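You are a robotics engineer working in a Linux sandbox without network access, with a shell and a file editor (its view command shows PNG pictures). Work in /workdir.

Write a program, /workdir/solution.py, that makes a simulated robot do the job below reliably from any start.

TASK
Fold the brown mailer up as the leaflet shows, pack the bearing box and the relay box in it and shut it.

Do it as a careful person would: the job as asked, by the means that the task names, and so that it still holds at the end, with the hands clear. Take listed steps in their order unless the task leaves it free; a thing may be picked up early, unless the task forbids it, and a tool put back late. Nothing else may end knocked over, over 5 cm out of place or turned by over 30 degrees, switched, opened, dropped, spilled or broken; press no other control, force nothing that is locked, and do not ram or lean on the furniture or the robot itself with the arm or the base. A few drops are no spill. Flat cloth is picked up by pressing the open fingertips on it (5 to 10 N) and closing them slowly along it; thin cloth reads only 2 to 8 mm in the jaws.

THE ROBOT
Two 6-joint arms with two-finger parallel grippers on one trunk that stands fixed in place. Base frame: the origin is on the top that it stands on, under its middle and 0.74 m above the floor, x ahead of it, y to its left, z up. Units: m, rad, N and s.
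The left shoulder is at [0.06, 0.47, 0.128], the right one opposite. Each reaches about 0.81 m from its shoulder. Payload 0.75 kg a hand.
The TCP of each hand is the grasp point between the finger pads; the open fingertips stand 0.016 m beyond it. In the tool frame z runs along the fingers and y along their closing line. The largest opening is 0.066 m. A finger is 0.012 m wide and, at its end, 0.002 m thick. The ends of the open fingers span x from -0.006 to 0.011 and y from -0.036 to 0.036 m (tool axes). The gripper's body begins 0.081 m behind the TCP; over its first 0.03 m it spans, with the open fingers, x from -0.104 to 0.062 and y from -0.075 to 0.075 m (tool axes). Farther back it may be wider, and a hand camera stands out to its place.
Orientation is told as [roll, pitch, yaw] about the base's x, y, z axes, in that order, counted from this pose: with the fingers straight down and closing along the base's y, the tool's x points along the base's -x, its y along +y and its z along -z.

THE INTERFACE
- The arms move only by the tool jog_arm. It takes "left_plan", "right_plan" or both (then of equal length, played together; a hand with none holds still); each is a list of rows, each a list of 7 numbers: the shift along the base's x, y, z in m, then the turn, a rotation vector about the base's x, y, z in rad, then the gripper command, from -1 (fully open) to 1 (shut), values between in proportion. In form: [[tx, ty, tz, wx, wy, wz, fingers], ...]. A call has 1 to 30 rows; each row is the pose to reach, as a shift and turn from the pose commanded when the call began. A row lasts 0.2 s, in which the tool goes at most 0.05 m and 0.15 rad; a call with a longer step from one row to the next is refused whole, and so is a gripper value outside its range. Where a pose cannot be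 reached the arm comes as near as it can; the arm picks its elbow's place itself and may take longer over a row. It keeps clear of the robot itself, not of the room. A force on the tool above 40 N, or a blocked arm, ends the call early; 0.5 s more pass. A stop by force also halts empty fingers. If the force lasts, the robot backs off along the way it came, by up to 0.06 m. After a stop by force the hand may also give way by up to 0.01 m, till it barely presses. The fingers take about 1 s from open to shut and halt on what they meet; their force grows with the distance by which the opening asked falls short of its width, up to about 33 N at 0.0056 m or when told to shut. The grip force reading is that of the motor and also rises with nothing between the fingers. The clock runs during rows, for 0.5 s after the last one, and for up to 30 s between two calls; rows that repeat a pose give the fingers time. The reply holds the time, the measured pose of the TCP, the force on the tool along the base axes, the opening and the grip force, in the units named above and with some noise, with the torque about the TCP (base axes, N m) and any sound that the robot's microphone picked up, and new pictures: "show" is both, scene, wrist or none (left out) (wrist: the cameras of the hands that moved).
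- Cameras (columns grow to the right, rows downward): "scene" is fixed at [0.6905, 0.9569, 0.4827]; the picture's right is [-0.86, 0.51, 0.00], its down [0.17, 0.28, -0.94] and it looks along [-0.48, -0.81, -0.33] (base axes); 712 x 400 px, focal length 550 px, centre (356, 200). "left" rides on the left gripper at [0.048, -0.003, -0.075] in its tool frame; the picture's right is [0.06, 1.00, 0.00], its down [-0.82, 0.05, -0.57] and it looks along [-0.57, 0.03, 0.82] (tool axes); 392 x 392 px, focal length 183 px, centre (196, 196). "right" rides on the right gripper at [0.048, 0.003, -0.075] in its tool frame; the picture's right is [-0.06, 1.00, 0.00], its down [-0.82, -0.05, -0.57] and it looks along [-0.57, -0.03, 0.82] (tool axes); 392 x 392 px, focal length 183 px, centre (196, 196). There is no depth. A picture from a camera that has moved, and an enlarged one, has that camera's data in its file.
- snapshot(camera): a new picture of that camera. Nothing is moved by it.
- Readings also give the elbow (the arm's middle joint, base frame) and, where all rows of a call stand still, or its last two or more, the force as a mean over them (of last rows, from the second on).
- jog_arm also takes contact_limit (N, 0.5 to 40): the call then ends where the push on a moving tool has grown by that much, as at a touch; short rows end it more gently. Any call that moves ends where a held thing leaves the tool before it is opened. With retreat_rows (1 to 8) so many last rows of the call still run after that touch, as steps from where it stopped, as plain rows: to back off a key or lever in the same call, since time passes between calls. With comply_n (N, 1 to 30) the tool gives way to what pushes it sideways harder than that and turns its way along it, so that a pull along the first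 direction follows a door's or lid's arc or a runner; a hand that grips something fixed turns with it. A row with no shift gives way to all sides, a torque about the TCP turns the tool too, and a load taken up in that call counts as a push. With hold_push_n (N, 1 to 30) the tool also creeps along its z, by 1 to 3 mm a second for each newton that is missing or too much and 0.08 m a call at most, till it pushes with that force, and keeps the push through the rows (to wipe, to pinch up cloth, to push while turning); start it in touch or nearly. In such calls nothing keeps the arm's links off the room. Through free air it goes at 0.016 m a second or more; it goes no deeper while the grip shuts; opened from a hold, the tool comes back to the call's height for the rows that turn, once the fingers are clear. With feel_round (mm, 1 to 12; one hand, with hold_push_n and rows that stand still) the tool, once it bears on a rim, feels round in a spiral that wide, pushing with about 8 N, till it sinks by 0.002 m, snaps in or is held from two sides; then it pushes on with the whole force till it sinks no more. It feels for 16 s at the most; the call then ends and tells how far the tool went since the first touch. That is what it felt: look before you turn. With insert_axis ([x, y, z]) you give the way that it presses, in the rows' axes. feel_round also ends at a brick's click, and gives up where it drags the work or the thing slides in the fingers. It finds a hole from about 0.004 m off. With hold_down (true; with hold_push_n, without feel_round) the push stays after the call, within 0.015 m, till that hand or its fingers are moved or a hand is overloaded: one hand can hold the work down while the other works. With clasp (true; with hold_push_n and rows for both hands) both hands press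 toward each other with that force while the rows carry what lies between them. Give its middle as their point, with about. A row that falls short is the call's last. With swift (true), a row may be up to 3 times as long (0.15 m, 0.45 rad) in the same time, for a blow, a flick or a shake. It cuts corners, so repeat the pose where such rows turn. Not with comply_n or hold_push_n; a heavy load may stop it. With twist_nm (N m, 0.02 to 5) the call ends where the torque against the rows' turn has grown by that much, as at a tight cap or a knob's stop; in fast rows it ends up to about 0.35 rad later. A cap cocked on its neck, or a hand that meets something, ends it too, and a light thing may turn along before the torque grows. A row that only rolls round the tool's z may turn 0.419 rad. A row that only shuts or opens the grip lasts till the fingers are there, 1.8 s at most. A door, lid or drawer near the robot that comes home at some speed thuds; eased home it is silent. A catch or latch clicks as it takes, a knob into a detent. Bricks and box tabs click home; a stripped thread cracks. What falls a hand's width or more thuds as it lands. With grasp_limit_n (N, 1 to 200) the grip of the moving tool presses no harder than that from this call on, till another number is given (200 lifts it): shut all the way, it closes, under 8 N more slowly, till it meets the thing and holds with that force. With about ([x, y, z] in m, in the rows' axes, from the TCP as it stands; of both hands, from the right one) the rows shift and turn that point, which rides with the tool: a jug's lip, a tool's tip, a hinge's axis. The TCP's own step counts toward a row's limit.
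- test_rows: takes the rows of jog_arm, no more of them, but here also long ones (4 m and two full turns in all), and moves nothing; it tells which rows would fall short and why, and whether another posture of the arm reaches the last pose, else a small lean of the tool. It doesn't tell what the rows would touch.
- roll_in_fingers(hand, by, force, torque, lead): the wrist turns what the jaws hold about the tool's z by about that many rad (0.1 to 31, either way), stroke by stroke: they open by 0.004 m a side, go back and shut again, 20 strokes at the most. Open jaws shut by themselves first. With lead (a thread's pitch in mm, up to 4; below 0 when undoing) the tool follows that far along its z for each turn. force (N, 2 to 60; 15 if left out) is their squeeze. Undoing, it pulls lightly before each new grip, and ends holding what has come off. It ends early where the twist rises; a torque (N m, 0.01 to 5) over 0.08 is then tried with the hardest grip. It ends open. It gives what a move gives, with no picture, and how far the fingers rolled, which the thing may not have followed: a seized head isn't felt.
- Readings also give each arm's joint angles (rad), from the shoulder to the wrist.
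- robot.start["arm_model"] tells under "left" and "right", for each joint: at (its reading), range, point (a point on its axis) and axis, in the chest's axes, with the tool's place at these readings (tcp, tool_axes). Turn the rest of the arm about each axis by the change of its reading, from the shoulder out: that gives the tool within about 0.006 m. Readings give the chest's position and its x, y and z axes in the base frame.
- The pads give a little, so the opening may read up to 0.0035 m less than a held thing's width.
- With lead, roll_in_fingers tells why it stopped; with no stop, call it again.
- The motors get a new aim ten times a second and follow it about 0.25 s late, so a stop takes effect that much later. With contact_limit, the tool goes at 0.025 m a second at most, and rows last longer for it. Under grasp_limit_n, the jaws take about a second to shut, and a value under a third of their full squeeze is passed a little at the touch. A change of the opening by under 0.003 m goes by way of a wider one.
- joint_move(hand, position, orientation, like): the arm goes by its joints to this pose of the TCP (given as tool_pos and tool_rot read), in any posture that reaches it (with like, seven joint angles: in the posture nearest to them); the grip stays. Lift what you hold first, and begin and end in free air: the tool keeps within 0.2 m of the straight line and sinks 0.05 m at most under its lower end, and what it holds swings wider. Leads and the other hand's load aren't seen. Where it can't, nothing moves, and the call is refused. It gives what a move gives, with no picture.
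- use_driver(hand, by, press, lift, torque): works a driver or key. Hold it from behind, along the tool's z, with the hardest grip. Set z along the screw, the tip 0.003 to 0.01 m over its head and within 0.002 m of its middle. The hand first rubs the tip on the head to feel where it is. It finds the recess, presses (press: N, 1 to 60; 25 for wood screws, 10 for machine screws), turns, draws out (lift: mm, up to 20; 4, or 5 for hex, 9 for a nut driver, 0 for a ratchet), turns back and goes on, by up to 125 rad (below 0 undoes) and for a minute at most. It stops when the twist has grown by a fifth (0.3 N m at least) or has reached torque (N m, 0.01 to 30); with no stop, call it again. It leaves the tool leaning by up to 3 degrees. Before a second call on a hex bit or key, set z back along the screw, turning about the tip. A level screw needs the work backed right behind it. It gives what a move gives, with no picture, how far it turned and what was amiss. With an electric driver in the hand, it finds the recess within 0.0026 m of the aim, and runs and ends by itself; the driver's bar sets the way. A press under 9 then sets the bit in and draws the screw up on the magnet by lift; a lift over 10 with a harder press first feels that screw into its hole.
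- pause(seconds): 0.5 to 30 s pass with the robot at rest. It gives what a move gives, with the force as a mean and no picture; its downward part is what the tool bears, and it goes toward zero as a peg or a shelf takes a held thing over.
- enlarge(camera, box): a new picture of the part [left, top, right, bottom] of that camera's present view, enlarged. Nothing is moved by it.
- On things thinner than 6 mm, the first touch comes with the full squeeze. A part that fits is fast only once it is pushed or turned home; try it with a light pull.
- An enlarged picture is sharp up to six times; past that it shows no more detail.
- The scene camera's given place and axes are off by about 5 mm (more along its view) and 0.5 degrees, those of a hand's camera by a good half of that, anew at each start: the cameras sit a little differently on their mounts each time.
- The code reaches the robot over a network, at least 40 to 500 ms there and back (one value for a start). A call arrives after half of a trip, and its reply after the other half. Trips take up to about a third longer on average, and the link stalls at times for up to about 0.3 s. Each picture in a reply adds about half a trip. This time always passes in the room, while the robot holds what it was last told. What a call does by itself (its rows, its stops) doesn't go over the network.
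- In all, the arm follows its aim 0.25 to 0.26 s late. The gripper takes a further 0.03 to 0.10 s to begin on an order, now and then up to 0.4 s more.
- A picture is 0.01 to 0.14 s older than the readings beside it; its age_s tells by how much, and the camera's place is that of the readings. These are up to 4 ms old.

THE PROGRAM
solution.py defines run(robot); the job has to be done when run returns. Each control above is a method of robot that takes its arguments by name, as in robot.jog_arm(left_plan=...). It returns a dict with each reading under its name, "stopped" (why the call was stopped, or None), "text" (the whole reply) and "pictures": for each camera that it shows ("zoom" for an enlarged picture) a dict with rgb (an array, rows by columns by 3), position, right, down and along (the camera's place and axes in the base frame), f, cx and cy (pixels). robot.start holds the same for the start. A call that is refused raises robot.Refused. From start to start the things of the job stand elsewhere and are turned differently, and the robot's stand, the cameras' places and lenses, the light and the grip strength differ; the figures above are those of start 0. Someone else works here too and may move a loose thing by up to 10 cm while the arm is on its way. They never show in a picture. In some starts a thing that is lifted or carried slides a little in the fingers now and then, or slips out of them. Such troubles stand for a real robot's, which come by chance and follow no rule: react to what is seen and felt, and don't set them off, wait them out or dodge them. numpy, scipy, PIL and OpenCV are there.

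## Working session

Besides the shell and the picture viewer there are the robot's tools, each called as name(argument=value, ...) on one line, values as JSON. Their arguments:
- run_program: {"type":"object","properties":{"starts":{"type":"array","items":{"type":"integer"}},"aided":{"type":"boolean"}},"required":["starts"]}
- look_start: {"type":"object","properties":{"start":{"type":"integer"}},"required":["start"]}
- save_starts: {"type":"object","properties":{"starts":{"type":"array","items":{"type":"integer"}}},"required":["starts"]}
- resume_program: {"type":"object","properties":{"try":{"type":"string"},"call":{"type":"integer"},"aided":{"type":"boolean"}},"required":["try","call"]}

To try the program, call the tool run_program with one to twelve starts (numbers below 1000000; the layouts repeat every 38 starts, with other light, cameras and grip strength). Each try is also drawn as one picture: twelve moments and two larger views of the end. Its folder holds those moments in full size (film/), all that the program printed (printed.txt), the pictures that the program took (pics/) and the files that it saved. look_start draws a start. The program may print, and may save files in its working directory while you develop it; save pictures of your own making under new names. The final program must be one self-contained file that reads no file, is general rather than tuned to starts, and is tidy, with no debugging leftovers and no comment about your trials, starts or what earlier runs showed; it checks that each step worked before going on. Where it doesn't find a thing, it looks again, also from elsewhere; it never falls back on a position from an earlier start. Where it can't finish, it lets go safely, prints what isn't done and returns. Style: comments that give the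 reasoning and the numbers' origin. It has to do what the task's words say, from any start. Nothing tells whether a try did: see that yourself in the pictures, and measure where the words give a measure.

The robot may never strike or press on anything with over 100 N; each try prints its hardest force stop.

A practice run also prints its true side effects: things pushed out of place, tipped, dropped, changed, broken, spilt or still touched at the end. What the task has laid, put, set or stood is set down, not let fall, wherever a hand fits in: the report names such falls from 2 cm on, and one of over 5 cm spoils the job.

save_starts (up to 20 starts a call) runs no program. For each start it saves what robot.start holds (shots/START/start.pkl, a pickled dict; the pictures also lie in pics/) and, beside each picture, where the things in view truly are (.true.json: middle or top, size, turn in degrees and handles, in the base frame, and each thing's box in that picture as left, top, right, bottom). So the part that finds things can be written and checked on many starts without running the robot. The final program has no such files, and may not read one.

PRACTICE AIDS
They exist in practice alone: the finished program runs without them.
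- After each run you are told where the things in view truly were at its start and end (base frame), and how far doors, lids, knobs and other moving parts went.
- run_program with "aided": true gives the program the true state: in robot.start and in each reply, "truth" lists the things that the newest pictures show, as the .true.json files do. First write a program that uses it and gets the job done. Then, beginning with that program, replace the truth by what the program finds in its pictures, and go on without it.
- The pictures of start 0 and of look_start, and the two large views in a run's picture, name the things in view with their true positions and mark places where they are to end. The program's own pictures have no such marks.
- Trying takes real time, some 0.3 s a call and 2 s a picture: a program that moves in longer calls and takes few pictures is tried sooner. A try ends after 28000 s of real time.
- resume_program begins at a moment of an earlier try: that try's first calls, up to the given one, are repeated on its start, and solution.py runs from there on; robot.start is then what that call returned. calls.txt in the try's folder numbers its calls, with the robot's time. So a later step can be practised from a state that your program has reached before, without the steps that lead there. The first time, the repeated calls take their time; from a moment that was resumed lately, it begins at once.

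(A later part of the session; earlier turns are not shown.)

View /tmp/inside.png

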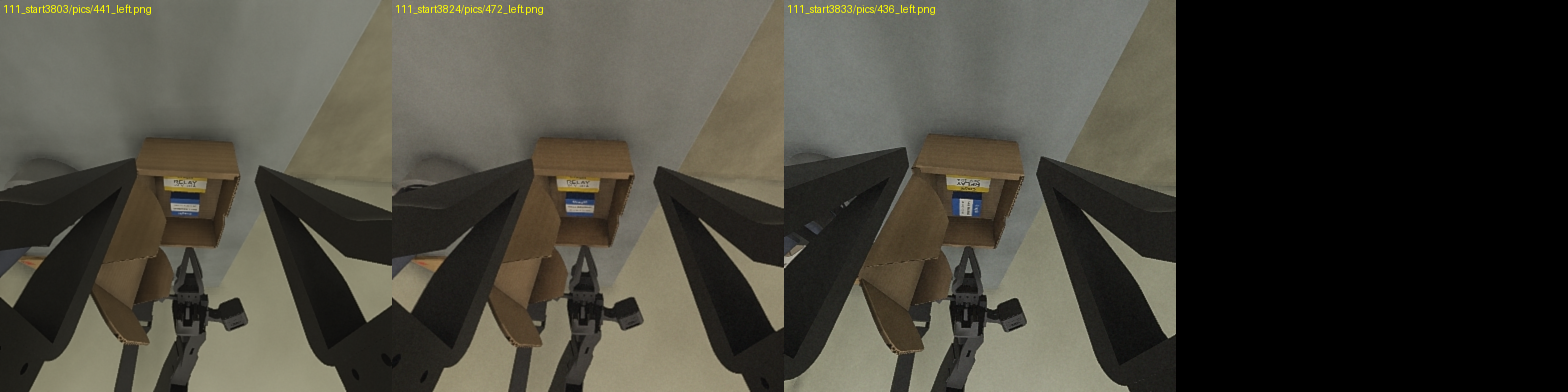

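run_program(starts=[7618,7633,7601,7604,7607,7610,7613,7622,7625,7628,7631,7636], aided=false)

```text
start 7618: the program ran to its end; ended at 1026 s after 450 calls; force stops 0; side effects: none; picture: runs/112_start7618/film.png
truly, at the start (base frame, m): brown mailer middle [0.132, 0.017, 0.002], turned 103.0 degrees; bearing box middle [0.0, -0.206, 0.008], turned -62.0 degrees; brown mailer inside top [0.128, 0.016, 0.003], turned 103.0 degrees; relay box middle [0.006, 0.328, 0.009], turned -145.0 degrees; brown mailer left front ear middle [0.237, -0.075, 0.002], turned to -0.0 degrees (shut 90.0, open 0.0); brown mailer front wall middle [0.213, 0.036, 0.002], turned to 0.0 degrees (shut 90.0, open 0.0); brown mailer left outer wall middle [0.159, -0.103, 0.002], turned to -0.0 degrees (shut 90.0, open 0.0); brown mailer left wall top middle [0.167, -0.135, 0.002], turned to 0.0 degrees (shut 90.0, open 0.0); brown mailer left inner wall middle [0.174, -0.166, 0.002], turned to 0.0 degrees (shut 90.0, open 0.0); brown mailer right front ear middle [0.186, 0.146, 0.002], turned to -0.0 degrees (shut 90.0, open 0.0); brown mailer left back ear middle [0.077, -0.112, 0.002], turned to 0.0 degrees (shut 90.0, open 0.0); brown mailer right outer wall middle [0.104, 0.137, 0.002], turned to -0.0 degrees (shut 90.0, open 0.0); brown mailer back wall middle [0.05, -0.002, 0.002], turned to -0.0 degrees (shut 90.0, open 0.0); brown mailer right inner wall middle [0.089, 0.2, 0.002], turned to 0.0 degrees (shut 90.0, open 0.0); brown mailer right wall top middle [0.097, 0.169, 0.002], turned to 0.0 degrees (shut 90.0, open 0.0); brown mailer right back ear middle [0.026, 0.109, 0.002], turned to 0.0 degrees (shut 90.0, open 0.0)
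truly, at the end (base frame, m): brown mailer middle [0.203, 0.001, 0.002], turned 87.0 degrees; brown mailer right wall top middle [0.207, 0.091, 0.06], turned to 93.2 degrees (shut 90.0, open 0.0); brown mailer left wall top middle [0.199, -0.089, 0.06], turned to 93.7 degrees (shut 90.0, open 0.0); brown mailer right outer wall middle [0.208, 0.094, 0.031], turned to 89.5 degrees (shut 90.0, open 0.0); brown mailer left outer wall middle [0.199, -0.093, 0.031], turned to 89.5 degrees (shut 90.0, open 0.0); brown mailer right lid wing middle [0.205, 0.081, 0.037], turned to 95.3 degrees (shut 90.0, open 0.0); brown mailer right inner wall middle [0.207, 0.087, 0.031], turned to 86.1 degrees (shut 90.0, open 0.0); brown mailer left lid wing middle [0.197, -0.079, 0.037], turned to 95.2 degrees (shut 90.0, open 0.0); brown mailer left inner wall middle [0.199, -0.085, 0.031], turned to 85.6 degrees (shut 90.0, open 0.0); brown mailer lid middle [0.202, 0.001, 0.059], turned to 92.1 degrees (shut 90.0, open 0.0); brown mailer tuck flap middle [0.254, -0.001, 0.031], turned to 87.4 degrees (shut 90.0, open 0.0); brown mailer front wall middle [0.257, -0.002, 0.031], turned to 90.5 degrees (shut 90.0, open 0.0); brown mailer back wall middle [0.149, 0.003, 0.031], turned to 90.0 degrees (shut 90.0, open 0.0)
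truly, parts that move: brown mailer left front ear turns from 90 (shut) to 0 (open) degrees: -0 at the start, -28.9 to 160 on the way, 89.5 at the end; brown mailer front wall turns from 90 (shut) to 0 (open) degrees: 0 at the start, 0 to 148.7 on the way, 90.5 at the end; brown mailer left outer wall turns from 90 (shut) to 0 (open) degrees: -0 at the start, -0.2 to 90.6 on the way, 89.5 at the end; brown mailer left wall top turns from 90 (shut) to 0 (open) degrees: 0 at the start, 0 to 95.4 on the way, 93.7 at the end; brown mailer left inner wall turns from 90 (shut) to 0 (open) degrees: 0 at the start, -0.1 to 109.2 on the way, 85.6 at the end; brown mailer right front ear turns from 90 (shut) to 0 (open) degrees: -0 at the start, -28.9 to 157.3 on the way, 89.5 at the end; brown mailer left back ear turns from 90 (shut) to 0 (open) degrees: 0 at the start, 0 to 171.6 on the way, 89.5 at the end; brown mailer right outer wall turns from 90 (shut) to 0 (open) degrees: -0 at the start, -0.2 to 90.6 on the way, 89.5 at the end
The mailer is folded, packed and shut.

start 7633: the program ran to its end; ended at 860 s after 425 calls; force stops 0; side effects: none; picture: runs/112_start7633/film.png
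truly, at the start (base frame, m): brown mailer middle [0.223, -0.076, 0.002], turned 105.0 degrees; bearing box middle [0.219, -0.383, 0.008], turned -54.0 degrees; brown mailer inside top [0.219, -0.077, 0.003], turned 105.0 degrees; relay box middle [0.092, 0.198, 0.009], turned 95.0 degrees; brown mailer front wall middle [0.303, -0.054, 0.002], turned to 0.0 degrees (shut 90.0, open 0.0); brown mailer right front ear middle [0.273, 0.055, 0.002], turned to -0.0 degrees (shut 90.0, open 0.0); brown mailer right outer wall middle [0.191, 0.043, 0.002], turned to -0.0 degrees (shut 90.0, open 0.0); brown mailer right wall top middle [0.183, 0.075, 0.002], turned to 0.0 degrees (shut 90.0, open 0.0); brown mailer right inner wall middle [0.174, 0.106, 0.002], turned to 0.0 degrees (shut 90.0, open 0.0); brown mailer left front ear middle [0.332, -0.164, 0.002], turned to -0.0 degrees (shut 90.0, open 0.0); brown mailer back wall middle [0.142, -0.097, 0.002], turned to -0.0 degrees (shut 90.0, open 0.0); brown mailer right back ear middle [0.114, 0.013, 0.002], turned to 0.0 degrees (shut 90.0, open 0.0); brown mailer left outer wall middle [0.255, -0.194, 0.002], turned to -0.0 degrees (shut 90.0, open 0.0); brown mailer left wall top middle [0.263, -0.226, 0.002], turned to 0.0 degrees (shut 90.0, open 0.0); brown mailer left back ear middle [0.173, -0.207, 0.002], turned to 0.0 degrees (shut 90.0, open 0.0); brown mailer left inner wall middle [0.272, -0.257, 0.002], turned to 0.0 degrees (shut 90.0, open 0.0)
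truly, at the end (base frame, m): brown mailer middle [0.225, -0.009, 0.002], turned 84.0 degrees; brown mailer left wall top middle [0.215, -0.099, 0.06], turned to 91.5 degrees (shut 90.0, open 0.0); brown mailer right wall top middle [0.235, 0.081, 0.06], turned to 92.6 degrees (shut 90.0, open 0.0); brown mailer left outer wall middle [0.215, -0.102, 0.031], turned to 89.5 degrees (shut 90.0, open 0.0); brown mailer left lid wing middle [0.214, -0.088, 0.037], turned to 94.6 degrees (shut 90.0, open 0.0); brown mailer left inner wall middle [0.216, -0.095, 0.031], turned to 87.8 degrees (shut 90.0, open 0.0); brown mailer right outer wall middle [0.235, 0.084, 0.031], turned to 89.5 degrees (shut 90.0, open 0.0); brown mailer right lid wing middle [0.231, 0.071, 0.037], turned to 94.7 degrees (shut 90.0, open 0.0); brown mailer right inner wall middle [0.234, 0.077, 0.031], turned to 86.7 degrees (shut 90.0, open 0.0); brown mailer right front ear middle [0.264, 0.078, 0.029], turned to 89.5 degrees (shut 90.0, open 0.0); brown mailer lid middle [0.223, -0.009, 0.059], turned to 92.8 degrees (shut 90.0, open 0.0); brown mailer tuck flap middle [0.275, -0.014, 0.031], turned to 86.6 degrees (shut 90.0, open 0.0); brown mailer front wall middle [0.278, -0.015, 0.031], turned to 91.2 degrees (shut 90.0, open 0.0); brown mailer back wall middle [0.171, -0.003, 0.031], turned to 89.3 degrees (shut 90.0, open 0.0)
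truly, parts that move: brown mailer front wall turns from 90 (shut) to 0 (open) degrees: 0 at the start, 0 to 148.5 on the way, 91.2 at the end; brown mailer right front ear turns from 90 (shut) to 0 (open) degrees: -0 at the start, -27.8 to 157.8 on the way, 89.5 at the end; brown mailer right outer wall turns from 90 (shut) to 0 (open) degrees: -0 at the start, -0.2 to 90.6 on the way, 89.5 at the end; brown mailer right wall top turns from 90 (shut) to 0 (open) degrees: 0 at the start, 0 to 98 on the way, 92.6 at the end; brown mailer right inner wall turns from 90 (shut) to 0 (open) degrees: 0 at the start, 0 to 109.6 on the way, 86.7 at the end; brown mailer left front ear turns from 90 (shut) to 0 (open) degrees: -0 at the start, -27.8 to 158.2 on the way, 89.5 at the end; brown mailer back wall turns from 90 (shut) to 0 (open) degrees: -0 at the start, -0.1 to 92.6 on the way, 89.3 at the end; brown mailer right back ear turns from 90 (shut) to 0 (open) degrees: 0 at the start, 0 to 172 on the way, 89.5 at the end
The mailer is folded, packed and shut.

start 7601: the program ran to its end; ended at 822 s after 430 calls; force stops 0; side effects: none; picture: runs/112_start7601/film.png
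truly, at the start (base frame, m): brown mailer middle [0.226, 0.013, 0.002], turned 75.0 degrees; bearing box middle [0.128, -0.266, 0.008], turned -114.0 degrees; brown mailer inside top [0.223, 0.014, 0.003], turned 75.0 degrees; relay box middle [0.174, 0.254, 0.009], turned -109.0 degrees; brown mailer right front ear middle [0.336, 0.101, 0.002], turned to -0.0 degrees (shut 90.0, open 0.0); brown mailer right outer wall middle [0.259, 0.131, 0.002], turned to -0.0 degrees (shut 90.0, open 0.0); brown mailer right wall top middle [0.267, 0.163, 0.002], turned to 0.0 degrees (shut 90.0, open 0.0); brown mailer right inner wall middle [0.276, 0.194, 0.002], turned to 0.0 degrees (shut 90.0, open 0.0); brown mailer left front ear middle [0.276, -0.119, 0.002], turned to -0.0 degrees (shut 90.0, open 0.0); brown mailer front wall middle [0.307, -0.009, 0.002], turned to 0.0 degrees (shut 90.0, open 0.0); brown mailer right back ear middle [0.177, 0.144, 0.002], turned to 0.0 degrees (shut 90.0, open 0.0); brown mailer left wall top middle [0.185, -0.138, 0.002], turned to 0.0 degrees (shut 90.0, open 0.0); brown mailer left outer wall middle [0.194, -0.106, 0.002], turned to -0.0 degrees (shut 90.0, open 0.0); brown mailer left inner wall middle [0.177, -0.169, 0.002], turned to 0.0 degrees (shut 90.0, open 0.0); brown mailer back wall middle [0.146, 0.035, 0.002], turned to -0.0 degrees (shut 90.0, open 0.0); brown mailer right lid wing middle [0.094, 0.156, 0.002], turned to 0.0 degrees (shut 90.0, open 0.0)
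truly, at the end (base frame, m): brown mailer middle [0.211, -0.003, 0.002], turned 90.0 degrees; brown mailer left wall top middle [0.21, -0.093, 0.06], turned to 93.0 degrees (shut 90.0, open 0.0); brown mailer right wall top middle [0.211, 0.087, 0.06], turned to 92.0 degrees (shut 90.0, open 0.0); brown mailer left outer wall middle [0.21, -0.097, 0.031], turned to 89.5 degrees (shut 90.0, open 0.0); brown mailer right outer wall middle [0.211, 0.09, 0.031], turned to 89.5 degrees (shut 90.0, open 0.0); brown mailer left lid wing middle [0.208, -0.084, 0.037], turned to 94.5 degrees (shut 90.0, open 0.0); brown mailer right lid wing middle [0.208, 0.077, 0.037], turned to 94.6 degrees (shut 90.0, open 0.0); brown mailer left inner wall middle [0.21, -0.09, 0.031], turned to 86.3 degrees (shut 90.0, open 0.0); brown mailer right inner wall middle [0.211, 0.083, 0.031], turned to 87.3 degrees (shut 90.0, open 0.0); brown mailer lid middle [0.208, -0.003, 0.059], turned to 92.8 degrees (shut 90.0, open 0.0); brown mailer tuck flap middle [0.261, -0.003, 0.031], turned to 86.7 degrees (shut 90.0, open 0.0); brown mailer front wall middle [0.264, -0.003, 0.031], turned to 91.2 degrees (shut 90.0, open 0.0); brown mailer back wall middle [0.156, -0.003, 0.031], turned to 89.3 degrees (shut 90.0, open 0.0); leaflet middle [-0.188, -0.098, 0.133], turned 87.0 degrees
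truly, parts that move: brown mailer right front ear turns from 90 (shut) to 0 (open) degrees: -0 at the start, -35.8 to 157.7 on the way, 89.5 at the end; brown mailer right outer wall turns from 90 (shut) to 0 (open) degrees: -0 at the start, -0.2 to 90.6 on the way, 89.5 at the end; brown mailer right wall top turns from 90 (shut) to 0 (open) degrees: 0 at the start, 0 to 98.1 on the way, 92 at the end; brown mailer right inner wall turns from 90 (shut) to 0 (open) degrees: 0 at the start, 0 to 106.3 on the way, 87.3 at the end; brown mailer left front ear turns from 90 (shut) to 0 (open) degrees: -0 at the start, -35.8 to 158.2 on the way, 89.5 at the end; brown mailer front wall turns from 90 (shut) to 0 (open) degrees: 0 at the start, 0 to 150.3 on the way, 91.2 at the end; brown mailer right back ear turns from 90 (shut) to 0 (open) degrees: 0 at the start, 0 to 172 on the way, 89.5 at the end; brown mailer left wall top turns from 90 (shut) to 0 (open) degrees: 0 at the start, 0 to 94.3 on the way, 93 at the end
The mailer is folded, packed and shut.

start 7604: the program ran to its end; ended at 875 s after 443 calls; force stops 1, the hardest at 40 N; side effects: none; picture: runs/112_start7604/film.png
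truly, at the start (base frame, m): brown mailer middle [0.229, -0.033, 0.002], turned 63.0 degrees; bearing box middle [0.037, -0.208, 0.008], turned 58.0 degrees; brown mailer inside top [0.225, -0.032, 0.003], turned 63.0 degrees; relay box middle [0.181, 0.291, 0.009], turned -88.0 degrees; brown mailer right inner wall middle [0.314, 0.134, 0.002], turned to 0.0 degrees (shut 90.0, open 0.0); brown mailer right wall top middle [0.299, 0.106, 0.002], turned to 0.0 degrees (shut 90.0, open 0.0); brown mailer right outer wall middle [0.285, 0.076, 0.002], turned to -0.0 degrees (shut 90.0, open 0.0); brown mailer right front ear middle [0.354, 0.031, 0.002], turned to -0.0 degrees (shut 90.0, open 0.0); brown mailer right back ear middle [0.207, 0.105, 0.002], turned to 0.0 degrees (shut 90.0, open 0.0); brown mailer front wall middle [0.303, -0.071, 0.002], turned to 0.0 degrees (shut 90.0, open 0.0); brown mailer left front ear middle [0.251, -0.172, 0.002], turned to -0.0 degrees (shut 90.0, open 0.0); brown mailer left outer wall middle [0.173, -0.143, 0.002], turned to -0.0 degrees (shut 90.0, open 0.0); brown mailer right lid wing middle [0.128, 0.134, 0.002], turned to 0.0 degrees (shut 90.0, open 0.0); brown mailer back wall middle [0.154, 0.004, 0.002], turned to -0.0 degrees (shut 90.0, open 0.0); brown mailer left wall top middle [0.159, -0.172, 0.002], turned to 0.0 degrees (shut 90.0, open 0.0); brown mailer left inner wall middle [0.144, -0.201, 0.002], turned to 0.0 degrees (shut 90.0, open 0.0)
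truly, at the end (base frame, m): brown mailer left wall top middle [0.206, -0.094, 0.06], turned to 93.1 degrees (shut 90.0, open 0.0); brown mailer right wall top middle [0.218, 0.086, 0.06], turned to 93.3 degrees (shut 90.0, open 0.0); brown mailer left outer wall middle [0.206, -0.097, 0.031], turned to 89.5 degrees (shut 90.0, open 0.0); brown mailer right outer wall middle [0.218, 0.089, 0.031], turned to 89.5 degrees (shut 90.0, open 0.0); brown mailer left lid wing middle [0.204, -0.084, 0.037], turned to 95.0 degrees (shut 90.0, open 0.0); brown mailer right lid wing middle [0.215, 0.076, 0.037], turned to 95.1 degrees (shut 90.0, open 0.0); brown mailer left inner wall middle [0.206, -0.09, 0.031], turned to 86.2 degrees (shut 90.0, open 0.0); brown mailer right inner wall middle [0.218, 0.082, 0.031], turned to 86.0 degrees (shut 90.0, open 0.0); brown mailer lid middle [0.21, -0.004, 0.059], turned to 92.8 degrees (shut 90.0, open 0.0); brown mailer tuck flap middle [0.262, -0.007, 0.031], turned to 86.7 degrees (shut 90.0, open 0.0); brown mailer front wall middle [0.265, -0.008, 0.031], turned to 91.2 degrees (shut 90.0, open 0.0); brown mailer back wall middle [0.158, 0.0, 0.031], turned to 89.3 degrees (shut 90.0, open 0.0)
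truly, parts that move: brown mailer right inner wall turns from 90 (shut) to 0 (open) degrees: 0 at the start, 0 to 109.1 on the way, 86 at the end; brown mailer right wall top turns from 90 (shut) to 0 (open) degrees: 0 at the start, 0 to 97.7 on the way, 93.3 at the end; brown mailer right outer wall turns from 90 (shut) to 0 (open) degrees: -0 at the start, -0.4 to 90.5 on the way, 89.5 at the end; brown mailer right front ear turns from 90 (shut) to 0 (open) degrees: -0 at the start, -41.8 to 156.6 on the way, 89.5 at the end; brown mailer right back ear turns from 90 (shut) to 0 (open) degrees: 0 at the start, 0 to 172 on the way, 89.5 at the end; brown mailer front wall turns from 90 (shut) to 0 (open) degrees: 0 at the start, 0 to 151.8 on the way, 91.2 at the end; brown mailer left front ear turns from 90 (shut) to 0 (open) degrees: -0 at the start, -41.8 to 157.9 on the way, 89.5 at the end; brown mailer left outer wall turns from 90 (shut) to 0 (open) degrees: -0 at the start, -0.2 to 90.6 on the way, 89.5 at the end
The mailer is folded, packed and shut.

start 7607: the program ran to its end; ended at 998 s after 416 calls; force stops 0; side effects: none; picture: runs/112_start7607/film.png
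truly, at the start (base frame, m): brown mailer middle [0.238, -0.049, 0.002], turned 91.0 degrees; bearing box middle [0.104, -0.296, 0.008], turned -76.0 degrees; brown mailer inside top [0.234, -0.049, 0.003], turned 91.0 degrees; relay box middle [0.088, 0.269, 0.009], turned -176.0 degrees; brown mailer right front ear middle [0.319, 0.066, 0.002], turned to -0.0 degrees (shut 90.0, open 0.0); brown mailer right wall top middle [0.237, 0.107, 0.002], turned to 0.0 degrees (shut 90.0, open 0.0); brown mailer right inner wall middle [0.236, 0.139, 0.002], turned to 0.0 degrees (shut 90.0, open 0.0); brown mailer right outer wall middle [0.237, 0.074, 0.002], turned to -0.0 degrees (shut 90.0, open 0.0); brown mailer front wall middle [0.321, -0.048, 0.002], turned to 0.0 degrees (shut 90.0, open 0.0); brown mailer left front ear middle [0.321, -0.162, 0.002], turned to -0.0 degrees (shut 90.0, open 0.0); brown mailer right back ear middle [0.155, 0.064, 0.002], turned to 0.0 degrees (shut 90.0, open 0.0); brown mailer left inner wall middle [0.24, -0.237, 0.002], turned to 0.0 degrees (shut 90.0, open 0.0); brown mailer left wall top middle [0.239, -0.205, 0.002], turned to 0.0 degrees (shut 90.0, open 0.0); brown mailer left outer wall middle [0.239, -0.172, 0.002], turned to -0.0 degrees (shut 90.0, open 0.0); brown mailer back wall middle [0.154, -0.05, 0.002], turned to -0.0 degrees (shut 90.0, open 0.0); brown mailer left back ear middle [0.157, -0.163, 0.002], turned to 0.0 degrees (shut 90.0, open 0.0)
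truly, at the end (base frame, m): brown mailer left wall top middle [0.218, -0.098, 0.06], turned to 93.8 degrees (shut 90.0, open 0.0); brown mailer right wall top middle [0.237, 0.082, 0.06], turned to 92.1 degrees (shut 90.0, open 0.0); brown mailer left outer wall middle [0.217, -0.101, 0.031], turned to 89.5 degrees (shut 90.0, open 0.0); brown mailer left lid wing middle [0.216, -0.087, 0.037], turned to 95.6 degrees (shut 90.0, open 0.0); brown mailer left inner wall middle [0.218, -0.094, 0.031], turned to 85.5 degrees (shut 90.0, open 0.0); brown mailer right outer wall middle [0.238, 0.085, 0.031], turned to 89.5 degrees (shut 90.0, open 0.0); brown mailer right lid wing middle [0.234, 0.072, 0.037], turned to 96.0 degrees (shut 90.0, open 0.0); brown mailer right inner wall middle [0.237, 0.078, 0.031], turned to 87.3 degrees (shut 90.0, open 0.0); brown mailer lid middle [0.225, -0.008, 0.059], turned to 92.8 degrees (shut 90.0, open 0.0); brown mailer tuck flap middle [0.278, -0.014, 0.031], turned to 86.6 degrees (shut 90.0, open 0.0); brown mailer front wall middle [0.281, -0.014, 0.031], turned to 91.3 degrees (shut 90.0, open 0.0); brown mailer back wall middle [0.174, -0.002, 0.031], turned to 89.3 degrees (shut 90.0, open 0.0); leaflet middle [-0.197, 0.057, 0.133], turned 83.0 degrees
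truly, parts that move: brown mailer right front ear turns from 90 (shut) to 0 (open) degrees: -0 at the start, -32.5 to 158.3 on the way, 89.5 at the end; brown mailer right wall top turns from 90 (shut) to 0 (open) degrees: 0 at the start, 0 to 97.6 on the way, 92.1 at the end; brown mailer right inner wall turns from 90 (shut) to 0 (open) degrees: 0 at the start, -0.1 to 109.6 on the way, 87.3 at the end; brown mailer right outer wall turns from 90 (shut) to 0 (open) degrees: -0 at the start, -0.2 to 90.6 on the way, 89.5 at the end; brown mailer front wall turns from 90 (shut) to 0 (open) degrees: 0 at the start, 0 to 149.5 on the way, 91.3 at the end; brown mailer left front ear turns from 90 (shut) to 0 (open) degrees: -0 at the start, -32.5 to 159.3 on the way, 89.5 at the end; brown mailer right back ear turns from 90 (shut) to 0 (open) degrees: 0 at the start, 0 to 172 on the way, 89.5 at the end; brown mailer left inner wall turns from 90 (shut) to 0 (open) degrees: 0 at the start, 0 to 103.4 on the way, 85.5 at the end
The mailer is folded, packed and shut.

start 7610: the program ran to its end; ended at 986 s after 455 calls; force stops 1, the hardest at 40 N; side effects: none; picture: runs/112_start7610/film.png
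truly, at the start (base frame, m): brown mailer middle [0.227, -0.049, 0.002], turned 66.0 degrees; bearing box middle [0.149, -0.353, 0.008], turned -23.0 degrees; brown mailer inside top [0.224, -0.048, 0.003], turned 66.0 degrees; relay box middle [0.131, 0.211, 0.009], turned 179.0 degrees; brown mailer right front ear middle [0.349, 0.021, 0.002], turned to -0.0 degrees (shut 90.0, open 0.0); brown mailer right outer wall middle [0.277, 0.063, 0.002], turned to -0.0 degrees (shut 90.0, open 0.0); brown mailer right wall top middle [0.291, 0.093, 0.002], turned to 0.0 degrees (shut 90.0, open 0.0); brown mailer right inner wall middle [0.304, 0.123, 0.002], turned to 0.0 degrees (shut 90.0, open 0.0); brown mailer front wall middle [0.304, -0.083, 0.002], turned to 0.0 degrees (shut 90.0, open 0.0); brown mailer right back ear middle [0.198, 0.088, 0.002], turned to 0.0 degrees (shut 90.0, open 0.0); brown mailer back wall middle [0.151, -0.015, 0.002], turned to -0.0 degrees (shut 90.0, open 0.0); brown mailer left front ear middle [0.256, -0.186, 0.002], turned to -0.0 degrees (shut 90.0, open 0.0); brown mailer left outer wall middle [0.178, -0.162, 0.002], turned to -0.0 degrees (shut 90.0, open 0.0); brown mailer left wall top middle [0.164, -0.192, 0.002], turned to 0.0 degrees (shut 90.0, open 0.0); brown mailer left inner wall middle [0.151, -0.221, 0.002], turned to 0.0 degrees (shut 90.0, open 0.0); brown mailer right lid wing middle [0.118, 0.113, 0.002], turned to 0.0 degrees (shut 90.0, open 0.0)
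truly, at the end (base frame, m): brown mailer left wall top middle [0.208, -0.095, 0.06], turned to 93.8 degrees (shut 90.0, open 0.0); brown mailer right wall top middle [0.241, 0.082, 0.06], turned to 92.5 degrees (shut 90.0, open 0.0); brown mailer left outer wall middle [0.207, -0.099, 0.031], turned to 89.5 degrees (shut 90.0, open 0.0); brown mailer left lid wing middle [0.207, -0.085, 0.037], turned to 95.0 degrees (shut 90.0, open 0.0); brown mailer left inner wall middle [0.208, -0.091, 0.031], turned to 85.5 degrees (shut 90.0, open 0.0); brown mailer right outer wall middle [0.242, 0.085, 0.031], turned to 89.5 degrees (shut 90.0, open 0.0); brown mailer right lid wing middle [0.237, 0.073, 0.037], turned to 95.2 degrees (shut 90.0, open 0.0); brown mailer right inner wall middle [0.24, 0.078, 0.031], turned to 86.8 degrees (shut 90.0, open 0.0); brown mailer lid middle [0.222, -0.006, 0.059], turned to 92.8 degrees (shut 90.0, open 0.0); brown mailer front wall middle [0.277, -0.016, 0.031], turned to 91.2 degrees (shut 90.0, open 0.0); brown mailer back wall middle [0.171, 0.003, 0.031], turned to 89.3 degrees (shut 90.0, open 0.0)
truly, parts that move: brown mailer right front ear turns from 90 (shut) to 0 (open) degrees: -0 at the start, -27.8 to 158 on the way, 89.5 at the end; brown mailer right outer wall turns from 90 (shut) to 0 (open) degrees: -0 at the start, -0.2 to 90.5 on the way, 89.5 at the end; brown mailer right wall top turns from 90 (shut) to 0 (open) degrees: 0 at the start, 0 to 97.6 on the way, 92.5 at the end; brown mailer right inner wall turns from 90 (shut) to 0 (open) degrees: 0 at the start, 0 to 110.1 on the way, 86.8 at the end; brown mailer front wall turns from 90 (shut) to 0 (open) degrees: 0 at the start, 0 to 148.2 on the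 way, 91.2 at the end; brown mailer right back ear turns from 90 (shut) to 0 (open) degrees: 0 at the start, 0 to 172 on the way, 89.5 at the end; brown mailer back wall turns from 90 (shut) to 0 (open) degrees: -0 at the start, -0 to 92.6 on the way, 89.3 at the end; brown mailer left front ear turns from 90 (shut) to 0 (open) degrees: -0 at the start, -27.8 to 159 on the way, 89.5 at the end
The mailer is folded, packed and shut.

start 7613: the program ran to its end; ended at 902 s after 422 calls; force stops 0; side effects: none; picture: runs/112_start7613/film.png
truly, at the start (base frame, m): brown mailer middle [0.205, -0.042, 0.002], turned 61.0 degrees; bearing box middle [0.098, -0.265, 0.008], turned -46.0 degrees; brown mailer inside top [0.202, -0.04, 0.003], turned 61.0 degrees; relay box middle [0.002, 0.208, 0.009], turned 123.0 degrees; brown mailer right front ear middle [0.332, 0.017, 0.002], turned to -0.0 degrees (shut 90.0, open 0.0); brown mailer right wall top middle [0.281, 0.094, 0.002], turned to 0.0 degrees (shut 90.0, open 0.0); brown mailer right outer wall middle [0.265, 0.065, 0.002], turned to -0.0 degrees (shut 90.0, open 0.0); brown mailer right inner wall middle [0.297, 0.122, 0.002], turned to 0.0 degrees (shut 90.0, open 0.0); brown mailer front wall middle [0.278, -0.083, 0.002], turned to 0.0 degrees (shut 90.0, open 0.0); brown mailer right back ear middle [0.189, 0.097, 0.002], turned to 0.0 degrees (shut 90.0, open 0.0); brown mailer back wall middle [0.132, -0.001, 0.002], turned to -0.0 degrees (shut 90.0, open 0.0); brown mailer left front ear middle [0.222, -0.181, 0.002], turned to -0.0 degrees (shut 90.0, open 0.0); brown mailer right lid wing middle [0.111, 0.129, 0.002], turned to 0.0 degrees (shut 90.0, open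 0.0); brown mailer left outer wall middle [0.146, -0.15, 0.002], turned to -0.0 degrees (shut 90.0, open 0.0); brown mailer lid middle [0.061, 0.038, 0.002], turned to -0.0 degrees (shut 90.0, open 0.0); brown mailer left wall top middle [0.13, -0.178, 0.002], turned to 0.0 degrees (shut 90.0, open 0.0)
truly, at the end (base frame, m): brown mailer left wall top middle [0.199, -0.094, 0.06], turned to 93.2 degrees (shut 90.0, open 0.0); brown mailer right wall top middle [0.22, 0.085, 0.06], turned to 91.8 degrees (shut 90.0, open 0.0); brown mailer left outer wall middle [0.199, -0.098, 0.031], turned to 89.5 degrees (shut 90.0, open 0.0); brown mailer right outer wall middle [0.221, 0.088, 0.031], turned to 89.5 degrees (shut 90.0, open 0.0); brown mailer left lid wing middle [0.198, -0.084, 0.037], turned to 95.0 degrees (shut 90.0, open 0.0); brown mailer right lid wing middle [0.217, 0.075, 0.037], turned to 95.0 degrees (shut 90.0, open 0.0); brown mailer left inner wall middle [0.2, -0.091, 0.031], turned to 86.1 degrees (shut 90.0, open 0.0); brown mailer right inner wall middle [0.22, 0.081, 0.031], turned to 87.5 degrees (shut 90.0, open 0.0); brown mailer lid middle [0.207, -0.005, 0.059], turned to 92.8 degrees (shut 90.0, open 0.0); brown mailer front wall middle [0.263, -0.011, 0.031], turned to 91.2 degrees (shut 90.0, open 0.0); brown mailer back wall middle [0.156, 0.002, 0.031], turned to 89.3 degrees (shut 90.0, open 0.0); leaflet middle [-0.211, -0.085, 0.133], turned 96.0 degrees
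truly, parts that move: brown mailer right front ear turns from 90 (shut) to 0 (open) degrees: -0 at the start, -27.8 to 156.7 on the way, 89.5 at the end; brown mailer right wall top turns from 90 (shut) to 0 (open) degrees: 0 at the start, 0 to 97.7 on the way, 91.8 at the end; brown mailer right outer wall turns from 90 (shut) to 0 (open) degrees: -0 at the start, -0.2 to 90.5 on the way, 89.5 at the end; brown mailer right inner wall turns from 90 (shut) to 0 (open) degrees: 0 at the start, 0 to 110.3 on the way, 87.5 at the end; brown mailer front wall turns from 90 (shut) to 0 (open) degrees: 0 at the start, 0 to 148.3 on the way, 91.2 at the end; brown mailer right back ear turns from 90 (shut) to 0 (open) degrees: 0 at the start, 0 to 172 on the way, 89.5 at the end; brown mailer back wall turns from 90 (shut) to 0 (open) degrees: -0 at the start, -0 to 92.6 on the way, 89.3 at the end; brown mailer left front ear turns from 90 (shut) to 0 (open) degrees: -0 at the start, -27.8 to 157.8 on the way, 89.5 at the end
The mailer is folded, packed and shut.

start 7622: the program ran to its end; ended at 912 s after 454 calls; force stops 0; side effects: none; picture: runs/112_start7622/film.png
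truly, at the start (base frame, m): brown mailer middle [0.297, 0.073, 0.002], turned 86.0 degrees; bearing box middle [0.1, -0.18, 0.008], turned 107.0 degrees; brown mailer inside top [0.293, 0.073, 0.003], turned 86.0 degrees; relay box middle [0.008, 0.225, 0.009], turned 177.0 degrees; brown mailer left front ear middle [0.37, -0.047, 0.002], turned to -0.0 degrees (shut 90.0, open 0.0); brown mailer left wall top middle [0.285, -0.083, 0.002], turned to 0.0 degrees (shut 90.0, open 0.0); brown mailer left outer wall middle [0.287, -0.05, 0.002], turned to -0.0 degrees (shut 90.0, open 0.0); brown mailer left inner wall middle [0.282, -0.115, 0.002], turned to 0.0 degrees (shut 90.0, open 0.0); brown mailer left back ear middle [0.206, -0.034, 0.002], turned to 0.0 degrees (shut 90.0, open 0.0); brown mailer front wall middle [0.379, 0.066, 0.002], turned to 0.0 degrees (shut 90.0, open 0.0); brown mailer back wall middle [0.213, 0.079, 0.002], turned to -0.0 degrees (shut 90.0, open 0.0); brown mailer right inner wall middle [0.311, 0.26, 0.002], turned to 0.0 degrees (shut 90.0, open 0.0); brown mailer left lid wing middle [0.123, -0.018, 0.002], turned to 0.0 degrees (shut 90.0, open 0.0); brown mailer right wall top middle [0.308, 0.228, 0.002], turned to 0.0 degrees (shut 90.0, open 0.0); brown mailer right front ear middle [0.387, 0.18, 0.002], turned to -0.0 degrees (shut 90.0, open 0.0); brown mailer right outer wall middle [0.306, 0.195, 0.002], turned to -0.0 degrees (shut 90.0, open 0.0)
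truly, at the end (base frame, m): brown mailer middle [0.215, 0.0, 0.002], turned 88.0 degrees; brown mailer right wall top middle [0.218, 0.09, 0.06], turned to 91.3 degrees (shut 90.0, open 0.0); brown mailer left wall top middle [0.213, -0.09, 0.06], turned to 91.6 degrees (shut 90.0, open 0.0); brown mailer right outer wall middle [0.219, 0.093, 0.031], turned to 89.5 degrees (shut 90.0, open 0.0); brown mailer right lid wing middle [0.216, 0.08, 0.037], turned to 94.8 degrees (shut 90.0, open 0.0); brown mailer left outer wall middle [0.212, -0.094, 0.031], turned to 89.5 degrees (shut 90.0, open 0.0); brown mailer right inner wall middle [0.218, 0.086, 0.031], turned to 88.0 degrees (shut 90.0, open 0.0); brown mailer left lid wing middle [0.211, -0.08, 0.037], turned to 95.0 degrees (shut 90.0, open 0.0); brown mailer left inner wall middle [0.213, -0.087, 0.031], turned to 87.7 degrees (shut 90.0, open 0.0); brown mailer lid middle [0.214, 0.0, 0.059], turned to 92.5 degrees (shut 90.0, open 0.0); brown mailer tuck flap middle [0.266, -0.002, 0.031], turned to 86.9 degrees (shut 90.0, open 0.0); brown mailer front wall middle [0.269, -0.002, 0.031], turned to 90.9 degrees (shut 90.0, open 0.0); brown mailer back wall middle [0.161, 0.001, 0.031], turned to 89.6 degrees (shut 90.0, open 0.0); leaflet middle [-0.165, 0.015, 0.133], turned 91.0 degrees
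truly, parts that move: brown mailer left front ear turns from 90 (shut) to 0 (open) degrees: -0 at the start, -30.7 to 158.4 on the way, 89.5 at the end; brown mailer left wall top turns from 90 (shut) to 0 (open) degrees: 0 at the start, 0 to 94.2 on the way, 91.6 at the end; brown mailer left outer wall turns from 90 (shut) to 0 (open) degrees: -0 at the start, -0.2 to 90.5 on the way, 89.5 at the end; brown mailer left inner wall turns from 90 (shut) to 0 (open) degrees: 0 at the start, 0 to 110.1 on the way, 87.7 at the end; brown mailer left back ear turns from 90 (shut) to 0 (open) degrees: 0 at the start, 0 to 172 on the way, 89.5 at the end; brown mailer front wall turns from 90 (shut) to 0 (open) degrees: 0 at the start, 0 to 149.1 on the way, 90.9 at the end; brown mailer back wall turns from 90 (shut) to 0 (open) degrees: -0 at the start, -0 to 92.6 on the way, 89.6 at the end; brown mailer right inner wall turns from 90 (shut) to 0 (open) degrees: 0 at the start, 0 to 108 on the way, 88 at the end
The mailer is folded, packed and shut.

start 7625: the program ran to its end; ended at 889 s after 456 calls; force stops 0; side effects: none; picture: runs/112_start7625/film.png
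truly, at the start (base frame, m): brown mailer middle [0.185, -0.019, 0.002], turned 66.0 degrees; bearing box middle [0.006, -0.283, 0.008], turned 90.0 degrees; brown mailer inside top [0.181, -0.017, 0.003], turned 66.0 degrees; relay box middle [0.091, 0.326, 0.009], turned -11.0 degrees; brown mailer front wall middle [0.261, -0.052, 0.002], turned to 0.0 degrees (shut 90.0, open 0.0); brown mailer left front ear middle [0.214, -0.156, 0.002], turned to -0.0 degrees (shut 90.0, open 0.0); brown mailer left outer wall middle [0.135, -0.132, 0.002], turned to -0.0 degrees (shut 90.0, open 0.0); brown mailer left wall top middle [0.122, -0.162, 0.002], turned to 0.0 degrees (shut 90.0, open 0.0); brown mailer right front ear middle [0.305, 0.052, 0.002], turned to -0.0 degrees (shut 90.0, open 0.0); brown mailer left inner wall middle [0.109, -0.191, 0.002], turned to 0.0 degrees (shut 90.0, open 0.0); brown mailer right inner wall middle [0.26, 0.153, 0.002], turned to 0.0 degrees (shut 90.0, open 0.0); brown mailer right wall top middle [0.247, 0.124, 0.002], turned to 0.0 degrees (shut 90.0, open 0.0); brown mailer right outer wall middle [0.234, 0.094, 0.002], turned to -0.0 degrees (shut 90.0, open 0.0); brown mailer back wall middle [0.108, 0.015, 0.002], turned to -0.0 degrees (shut 90.0, open 0.0); brown mailer left back ear middle [0.064, -0.09, 0.002], turned to 0.0 degrees (shut 90.0, open 0.0); brown mailer right back ear middle [0.155, 0.118, 0.002], turned to 0.0 degrees (shut 90.0, open 0.0)
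truly, at the end (base frame, m): brown mailer middle [0.207, -0.009, 0.002], turned 90.0 degrees; brown mailer left wall top middle [0.207, -0.099, 0.061], turned to 90.7 degrees (shut 90.0, open 0.0); brown mailer right wall top middle [0.208, 0.082, 0.06], turned to 93.0 degrees (shut 90.0, open 0.0); brown mailer left outer wall middle [0.207, -0.102, 0.031], turned to 89.5 degrees (shut 90.0, open 0.0); brown mailer left lid wing middle [0.205, -0.089, 0.037], turned to 94.8 degrees (shut 90.0, open 0.0); brown mailer left inner wall middle [0.207, -0.095, 0.031], turned to 88.6 degrees (shut 90.0, open 0.0); brown mailer right outer wall middle [0.208, 0.085, 0.031], turned to 89.5 degrees (shut 90.0, open 0.0); brown mailer right lid wing middle [0.205, 0.071, 0.037], turned to 94.9 degrees (shut 90.0, open 0.0); brown mailer right inner wall middle [0.208, 0.078, 0.031], turned to 86.3 degrees (shut 90.0, open 0.0); brown mailer lid middle [0.205, -0.009, 0.059], turned to 92.5 degrees (shut 90.0, open 0.0); brown mailer tuck flap middle [0.258, -0.009, 0.031], turned to 87.0 degrees (shut 90.0, open 0.0); brown mailer front wall middle [0.261, -0.009, 0.031], turned to 90.9 degrees (shut 90.0, open 0.0); brown mailer back wall middle [0.153, -0.009, 0.031], turned to 89.6 degrees (shut 90.0, open 0.0); leaflet middle [-0.184, 0.02, 0.133], turned 86.0 degrees
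truly, parts that move: brown mailer front wall turns from 90 (shut) to 0 (open) degrees: 0 at the start, 0 to 150.5 on the way, 90.9 at the end; brown mailer left front ear turns from 90 (shut) to 0 (open) degrees: -0 at the start, -36.6 to 157.6 on the way, 89.5 at the end; brown mailer left outer wall turns from 90 (shut) to 0 (open) degrees: -0 at the start, -0.2 to 90.6 on the way, 89.5 at the end; brown mailer left wall top turns from 90 (shut) to 0 (open) degrees: 0 at the start, 0 to 94.7 on the way, 90.7 at the end; brown mailer right front ear turns from 90 (shut) to 0 (open) degrees: -0 at the start, -36.6 to 156.9 on the way, 89.5 at the end; brown mailer left inner wall turns from 90 (shut) to 0 (open) degrees: 0 at the start, 0 to 110.4 on the way, 88.6 at the end; brown mailer right inner wall turns from 90 (shut) to 0 (open) degrees: 0 at the start, 0 to 101.9 on the way, 86.3 at the end; brown mailer right wall top turns from 90 (shut) to 0 (open) degrees: 0 at the start, 0 to 97.9 on the way, 93 at the end
The mailer is folded, packed and shut.

start 7628: the program ran to its end; ended at 849 s after 439 calls; force stops 0; side effects: none; picture: runs/112_start7628/film.png
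truly, at the start (base frame, m): brown mailer middle [0.208, -0.057, 0.002], turned 90.0 degrees; bearing box middle [0.105, -0.291, 0.008], turned -94.0 degrees; brown mailer inside top [0.204, -0.057, 0.003], turned 90.0 degrees; relay box middle [0.106, 0.181, 0.009], turned 82.0 degrees; brown mailer right front ear middle [0.291, 0.056, 0.002], turned to -0.0 degrees (shut 90.0, open 0.0); brown mailer front wall middle [0.291, -0.058, 0.002], turned to 0.0 degrees (shut 90.0, open 0.0); brown mailer right outer wall middle [0.209, 0.066, 0.002], turned to -0.0 degrees (shut 90.0, open 0.0); brown mailer right wall top middle [0.209, 0.098, 0.002], turned to 0.0 degrees (shut 90.0, open 0.0); brown mailer right inner wall middle [0.209, 0.131, 0.002], turned to 0.0 degrees (shut 90.0, open 0.0); brown mailer left front ear middle [0.289, -0.172, 0.002], turned to -0.0 degrees (shut 90.0, open 0.0); brown mailer right back ear middle [0.126, 0.057, 0.002], turned to 0.0 degrees (shut 90.0, open 0.0); brown mailer back wall middle [0.124, -0.057, 0.002], turned to -0.0 degrees (shut 90.0, open 0.0); brown mailer left inner wall middle [0.207, -0.246, 0.002], turned to 0.0 degrees (shut 90.0, open 0.0); brown mailer left outer wall middle [0.207, -0.18, 0.002], turned to -0.0 degrees (shut 90.0, open 0.0); brown mailer left wall top middle [0.207, -0.213, 0.002], turned to 0.0 degrees (shut 90.0, open 0.0); brown mailer right lid wing middle [0.042, 0.047, 0.002], turned to 0.0 degrees (shut 90.0, open 0.0)
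truly, at the end (base frame, m): brown mailer middle [0.214, -0.006, 0.002], turned 86.0 degrees; brown mailer left wall top middle [0.208, -0.096, 0.06], turned to 93.8 degrees (shut 90.0, open 0.0); brown mailer right wall top middle [0.22, 0.084, 0.06], turned to 93.9 degrees (shut 90.0, open 0.0); brown mailer left outer wall middle [0.208, -0.099, 0.031], turned to 89.5 degrees (shut 90.0, open 0.0); brown mailer left lid wing middle [0.207, -0.086, 0.037], turned to 94.5 degrees (shut 90.0, open 0.0); brown mailer right outer wall middle [0.22, 0.087, 0.031], turned to 89.5 degrees (shut 90.0, open 0.0); brown mailer left inner wall middle [0.209, -0.092, 0.031], turned to 85.5 degrees (shut 90.0, open 0.0); brown mailer right lid wing middle [0.217, 0.074, 0.037], turned to 94.8 degrees (shut 90.0, open 0.0); brown mailer right inner wall middle [0.22, 0.08, 0.031], turned to 85.4 degrees (shut 90.0, open 0.0); brown mailer lid middle [0.212, -0.006, 0.059], turned to 92.7 degrees (shut 90.0, open 0.0); brown mailer front wall middle [0.268, -0.009, 0.031], turned to 91.3 degrees (shut 90.0, open 0.0); brown mailer back wall middle [0.16, -0.002, 0.031], turned to 89.3 degrees (shut 90.0, open 0.0); leaflet middle [-0.202, 0.088, 0.133], turned 83.0 degrees
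truly, parts that move: brown mailer right front ear turns from 90 (shut) to 0 (open) degrees: -0 at the start, -27 to 156.8 on the way, 89.5 at the end; brown mailer front wall turns from 90 (shut) to 0 (open) degrees: 0 at the start, 0 to 147.7 on the way, 91.3 at the end; brown mailer right outer wall turns from 90 (shut) to 0 (open) degrees: -0 at the start, -0.2 to 90.5 on the way, 89.5 at the end; brown mailer right wall top turns from 90 (shut) to 0 (open) degrees: 0 at the start, 0 to 97.9 on the way, 93.9 at the end; brown mailer right inner wall turns from 90 (shut) to 0 (open) degrees: 0 at the start, 0 to 109.6 on the way, 85.4 at the end; brown mailer left front ear turns from 90 (shut) to 0 (open) degrees: -0 at the start, -27 to 157.6 on the way, 89.5 at the end; brown mailer right back ear turns from 90 (shut) to 0 (open) degrees: 0 at the start, 0 to 172 on the way, 89.5 at the end; brown mailer back wall turns from 90 (shut) to 0 (open) degrees: -0 at the start, -0 to 92.6 on the way, 89.3 at the end
The mailer is folded, packed and shut.

start 7631: the program ran to its end; ended at 977 s after 442 calls; force stops 0; side effects: none; picture: runs/112_start7631/film.png
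truly, at the start (base frame, m): brown mailer middle [0.239, -0.081, 0.002], turned 93.0 degrees; bearing box middle [0.111, -0.33, 0.008], turned 26.0 degrees; brown mailer inside top [0.235, -0.082, 0.003], turned 93.0 degrees; relay box middle [0.065, 0.139, 0.009], turned -73.0 degrees; brown mailer left inner wall middle [0.249, -0.269, 0.002], turned to 0.0 degrees (shut 90.0, open 0.0); brown mailer left wall top middle [0.248, -0.237, 0.002], turned to 0.0 degrees (shut 90.0, open 0.0); brown mailer left front ear middle [0.327, -0.19, 0.002], turned to -0.0 degrees (shut 90.0, open 0.0); brown mailer left outer wall middle [0.246, -0.204, 0.002], turned to -0.0 degrees (shut 90.0, open 0.0); brown mailer left back ear middle [0.163, -0.199, 0.002], turned to 0.0 degrees (shut 90.0, open 0.0)
truly, at the end (base frame, m): brown mailer middle [0.213, 0.0, 0.002], turned 87.0 degrees; brown mailer left wall top middle [0.208, -0.09, 0.06], turned to 93.7 degrees (shut 90.0, open 0.0); brown mailer right wall top middle [0.218, 0.091, 0.06], turned to 92.3 degrees (shut 90.0, open 0.0); brown mailer left outer wall middle [0.208, -0.093, 0.031], turned to 89.5 degrees (shut 90.0, open 0.0); brown mailer left lid wing middle [0.206, -0.079, 0.037], turned to 95.8 degrees (shut 90.0, open 0.0); brown mailer right outer wall middle [0.218, 0.094, 0.031], turned to 89.5 degrees (shut 90.0, open 0.0); brown mailer left inner wall middle [0.209, -0.086, 0.031], turned to 85.6 degrees (shut 90.0, open 0.0); brown mailer right lid wing middle [0.215, 0.08, 0.037], turned to 95.5 degrees (shut 90.0, open 0.0); brown mailer right inner wall middle [0.218, 0.087, 0.031], turned to 87.0 degrees (shut 90.0, open 0.0); brown mailer right front ear middle [0.248, 0.089, 0.029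], turned to 89.5 degrees (shut 90.0, open 0.0); brown mailer lid middle [0.211, 0.001, 0.059], turned to 92.7 degrees (shut 90.0, open 0.0); brown mailer tuck flap middle [0.264, -0.002, 0.031], turned to 86.7 degrees (shut 90.0, open 0.0); brown mailer front wall middle [0.267, -0.002, 0.031], turned to 91.2 degrees (shut 90.0, open 0.0); brown mailer back wall middle [0.159, 0.003, 0.031], turned to 89.3 degrees (shut 90.0, open 0.0); leaflet middle [-0.173, 0.017, 0.133], turned 85.0 degrees
truly, parts that move: brown mailer left inner wall turns from 90 (shut) to 0 (open) degrees: 0 at the start, 0 to 110.8 on the way, 85.6 at the end; brown mailer left wall top turns from 90 (shut) to 0 (open) degrees: 0 at the start, 0 to 95.6 on the way, 93.7 at the end; brown mailer left front ear turns from 90 (shut) to 0 (open) degrees: -0 at the start, -26.8 to 159.3 on the way, 89.5 at the end; brown mailer left outer wall turns from 90 (shut) to 0 (open) degrees: -0 at the start, -0.2 to 90.5 on the way, 89.5 at the end; brown mailer left back ear turns from 90 (shut) to 0 (open) degrees: 0 at the start, 0 to 172 on the way, 89.5 at the end; brown mailer right inner wall turns from 90 (shut) to 0 (open) degrees: 0 at the start, 0 to 110.4 on the way, 87 at the end; brown mailer back wall turns from 90 (shut) to 0 (open) degrees: -0 at the start, -0.1 to 92.6 on the way, 89.3 at the end; brown mailer right wall top turns from 90 (shut) to 0 (open) degrees: 0 at the start, 0 to 97.5 on the way, 92.3 at the end
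The mailer is folded, packed and shut.

start 7636: the program ran to its end; ended at 816 s after 439 calls; force stops 0; side effects: none; picture: runs/112_start7636/film.png
truly, at the start (base frame, m): brown mailer middle [0.215, 0.037, 0.002], turned 76.0 degrees; bearing box middle [0.08, -0.195, 0.008], turned -150.0 degrees; brown mailer inside top [0.211, 0.038, 0.003], turned 76.0 degrees; relay box middle [0.119, 0.285, 0.009], turned -154.0 degrees; brown mailer left front ear middle [0.266, -0.093, 0.002], turned to -0.0 degrees (shut 90.0, open 0.0); brown mailer front wall middle [0.295, 0.017, 0.002], turned to 0.0 degrees (shut 90.0, open 0.0); brown mailer left outer wall middle [0.185, -0.082, 0.002], turned to -0.0 degrees (shut 90.0, open 0.0); brown mailer left wall top middle [0.177, -0.114, 0.002], turned to 0.0 degrees (shut 90.0, open 0.0); brown mailer right inner wall middle [0.261, 0.22, 0.002], turned to 0.0 degrees (shut 90.0, open 0.0); brown mailer left inner wall middle [0.169, -0.145, 0.002], turned to 0.0 degrees (shut 90.0, open 0.0); brown mailer right wall top middle [0.253, 0.189, 0.002], turned to 0.0 degrees (shut 90.0, open 0.0); brown mailer right front ear middle [0.322, 0.128, 0.002], turned to -0.0 degrees (shut 90.0, open 0.0); brown mailer right outer wall middle [0.245, 0.157, 0.002], turned to -0.0 degrees (shut 90.0, open 0.0); brown mailer left back ear middle [0.107, -0.053, 0.002], turned to 0.0 degrees (shut 90.0, open 0.0); brown mailer back wall middle [0.133, 0.058, 0.002], turned to -0.0 degrees (shut 90.0, open 0.0); brown mailer right back ear middle [0.163, 0.168, 0.002], turned to 0.0 degrees (shut 90.0, open 0.0)
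truly, at the end (base frame, m): brown mailer middle [0.219, 0.004, 0.002], turned 87.0 degrees; brown mailer right wall top middle [0.224, 0.094, 0.06], turned to 92.3 degrees (shut 90.0, open 0.0); brown mailer left wall top middle [0.214, -0.086, 0.06], turned to 93.0 degrees (shut 90.0, open 0.0); brown mailer right outer wall middle [0.224, 0.097, 0.031], turned to 89.5 degrees (shut 90.0, open 0.0); brown mailer right lid wing middle [0.221, 0.084, 0.037], turned to 94.3 degrees (shut 90.0, open 0.0); brown mailer right inner wall middle [0.223, 0.09, 0.031], turned to 87.0 degrees (shut 90.0, open 0.0); brown mailer left outer wall middle [0.214, -0.09, 0.031], turned to 89.5 degrees (shut 90.0, open 0.0); brown mailer left lid wing middle [0.212, -0.076, 0.037], turned to 94.7 degrees (shut 90.0, open 0.0); brown mailer left inner wall middle [0.214, -0.082, 0.031], turned to 86.3 degrees (shut 90.0, open 0.0); brown mailer lid middle [0.217, 0.004, 0.059], turned to 92.9 degrees (shut 90.0, open 0.0); brown mailer back wall middle [0.165, 0.007, 0.031], turned to 89.3 degrees (shut 90.0, open 0.0); brown mailer tuck flap middle [0.269, 0.001, 0.03], turned to 86.5 degrees (shut 90.0, open 0.0); brown mailer front wall middle [0.272, 0.001, 0.031], turned to 91.3 degrees (shut 90.0, open 0.0)
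truly, parts that move: brown mailer left front ear turns from 90 (shut) to 0 (open) degrees: -0 at the start, -28.5 to 157 on the way, 89.5 at the end; brown mailer front wall turns from 90 (shut) to 0 (open) degrees: 0 at the start, 0 to 148.6 on the way, 91.3 at the end; brown mailer left outer wall turns from 90 (shut) to 0 (open) degrees: -0 at the start, -0.2 to 90.6 on the way, 89.5 at the end; brown mailer left wall top turns from 90 (shut) to 0 (open) degrees: 0 at the start, 0 to 94.2 on the way, 93 at the end; brown mailer right inner wall turns from 90 (shut) to 0 (open) degrees: 0 at the start, 0 to 102.2 on the way, 87 at the end; brown mailer left inner wall turns from 90 (shut) to 0 (open) degrees: 0 at the start, 0 to 109.4 on the way, 86.3 at the end; brown mailer right wall top turns from 90 (shut) to 0 (open) degrees: 0 at the start, 0 to 97.3 on the way, 92.3 at the end; brown mailer right front ear turns from 90 (shut) to 0 (open) degrees: -0 at the start, -28.5 to 159.2 on the way, 89.5 at the end
The mailer is folded, packed and shut.
```

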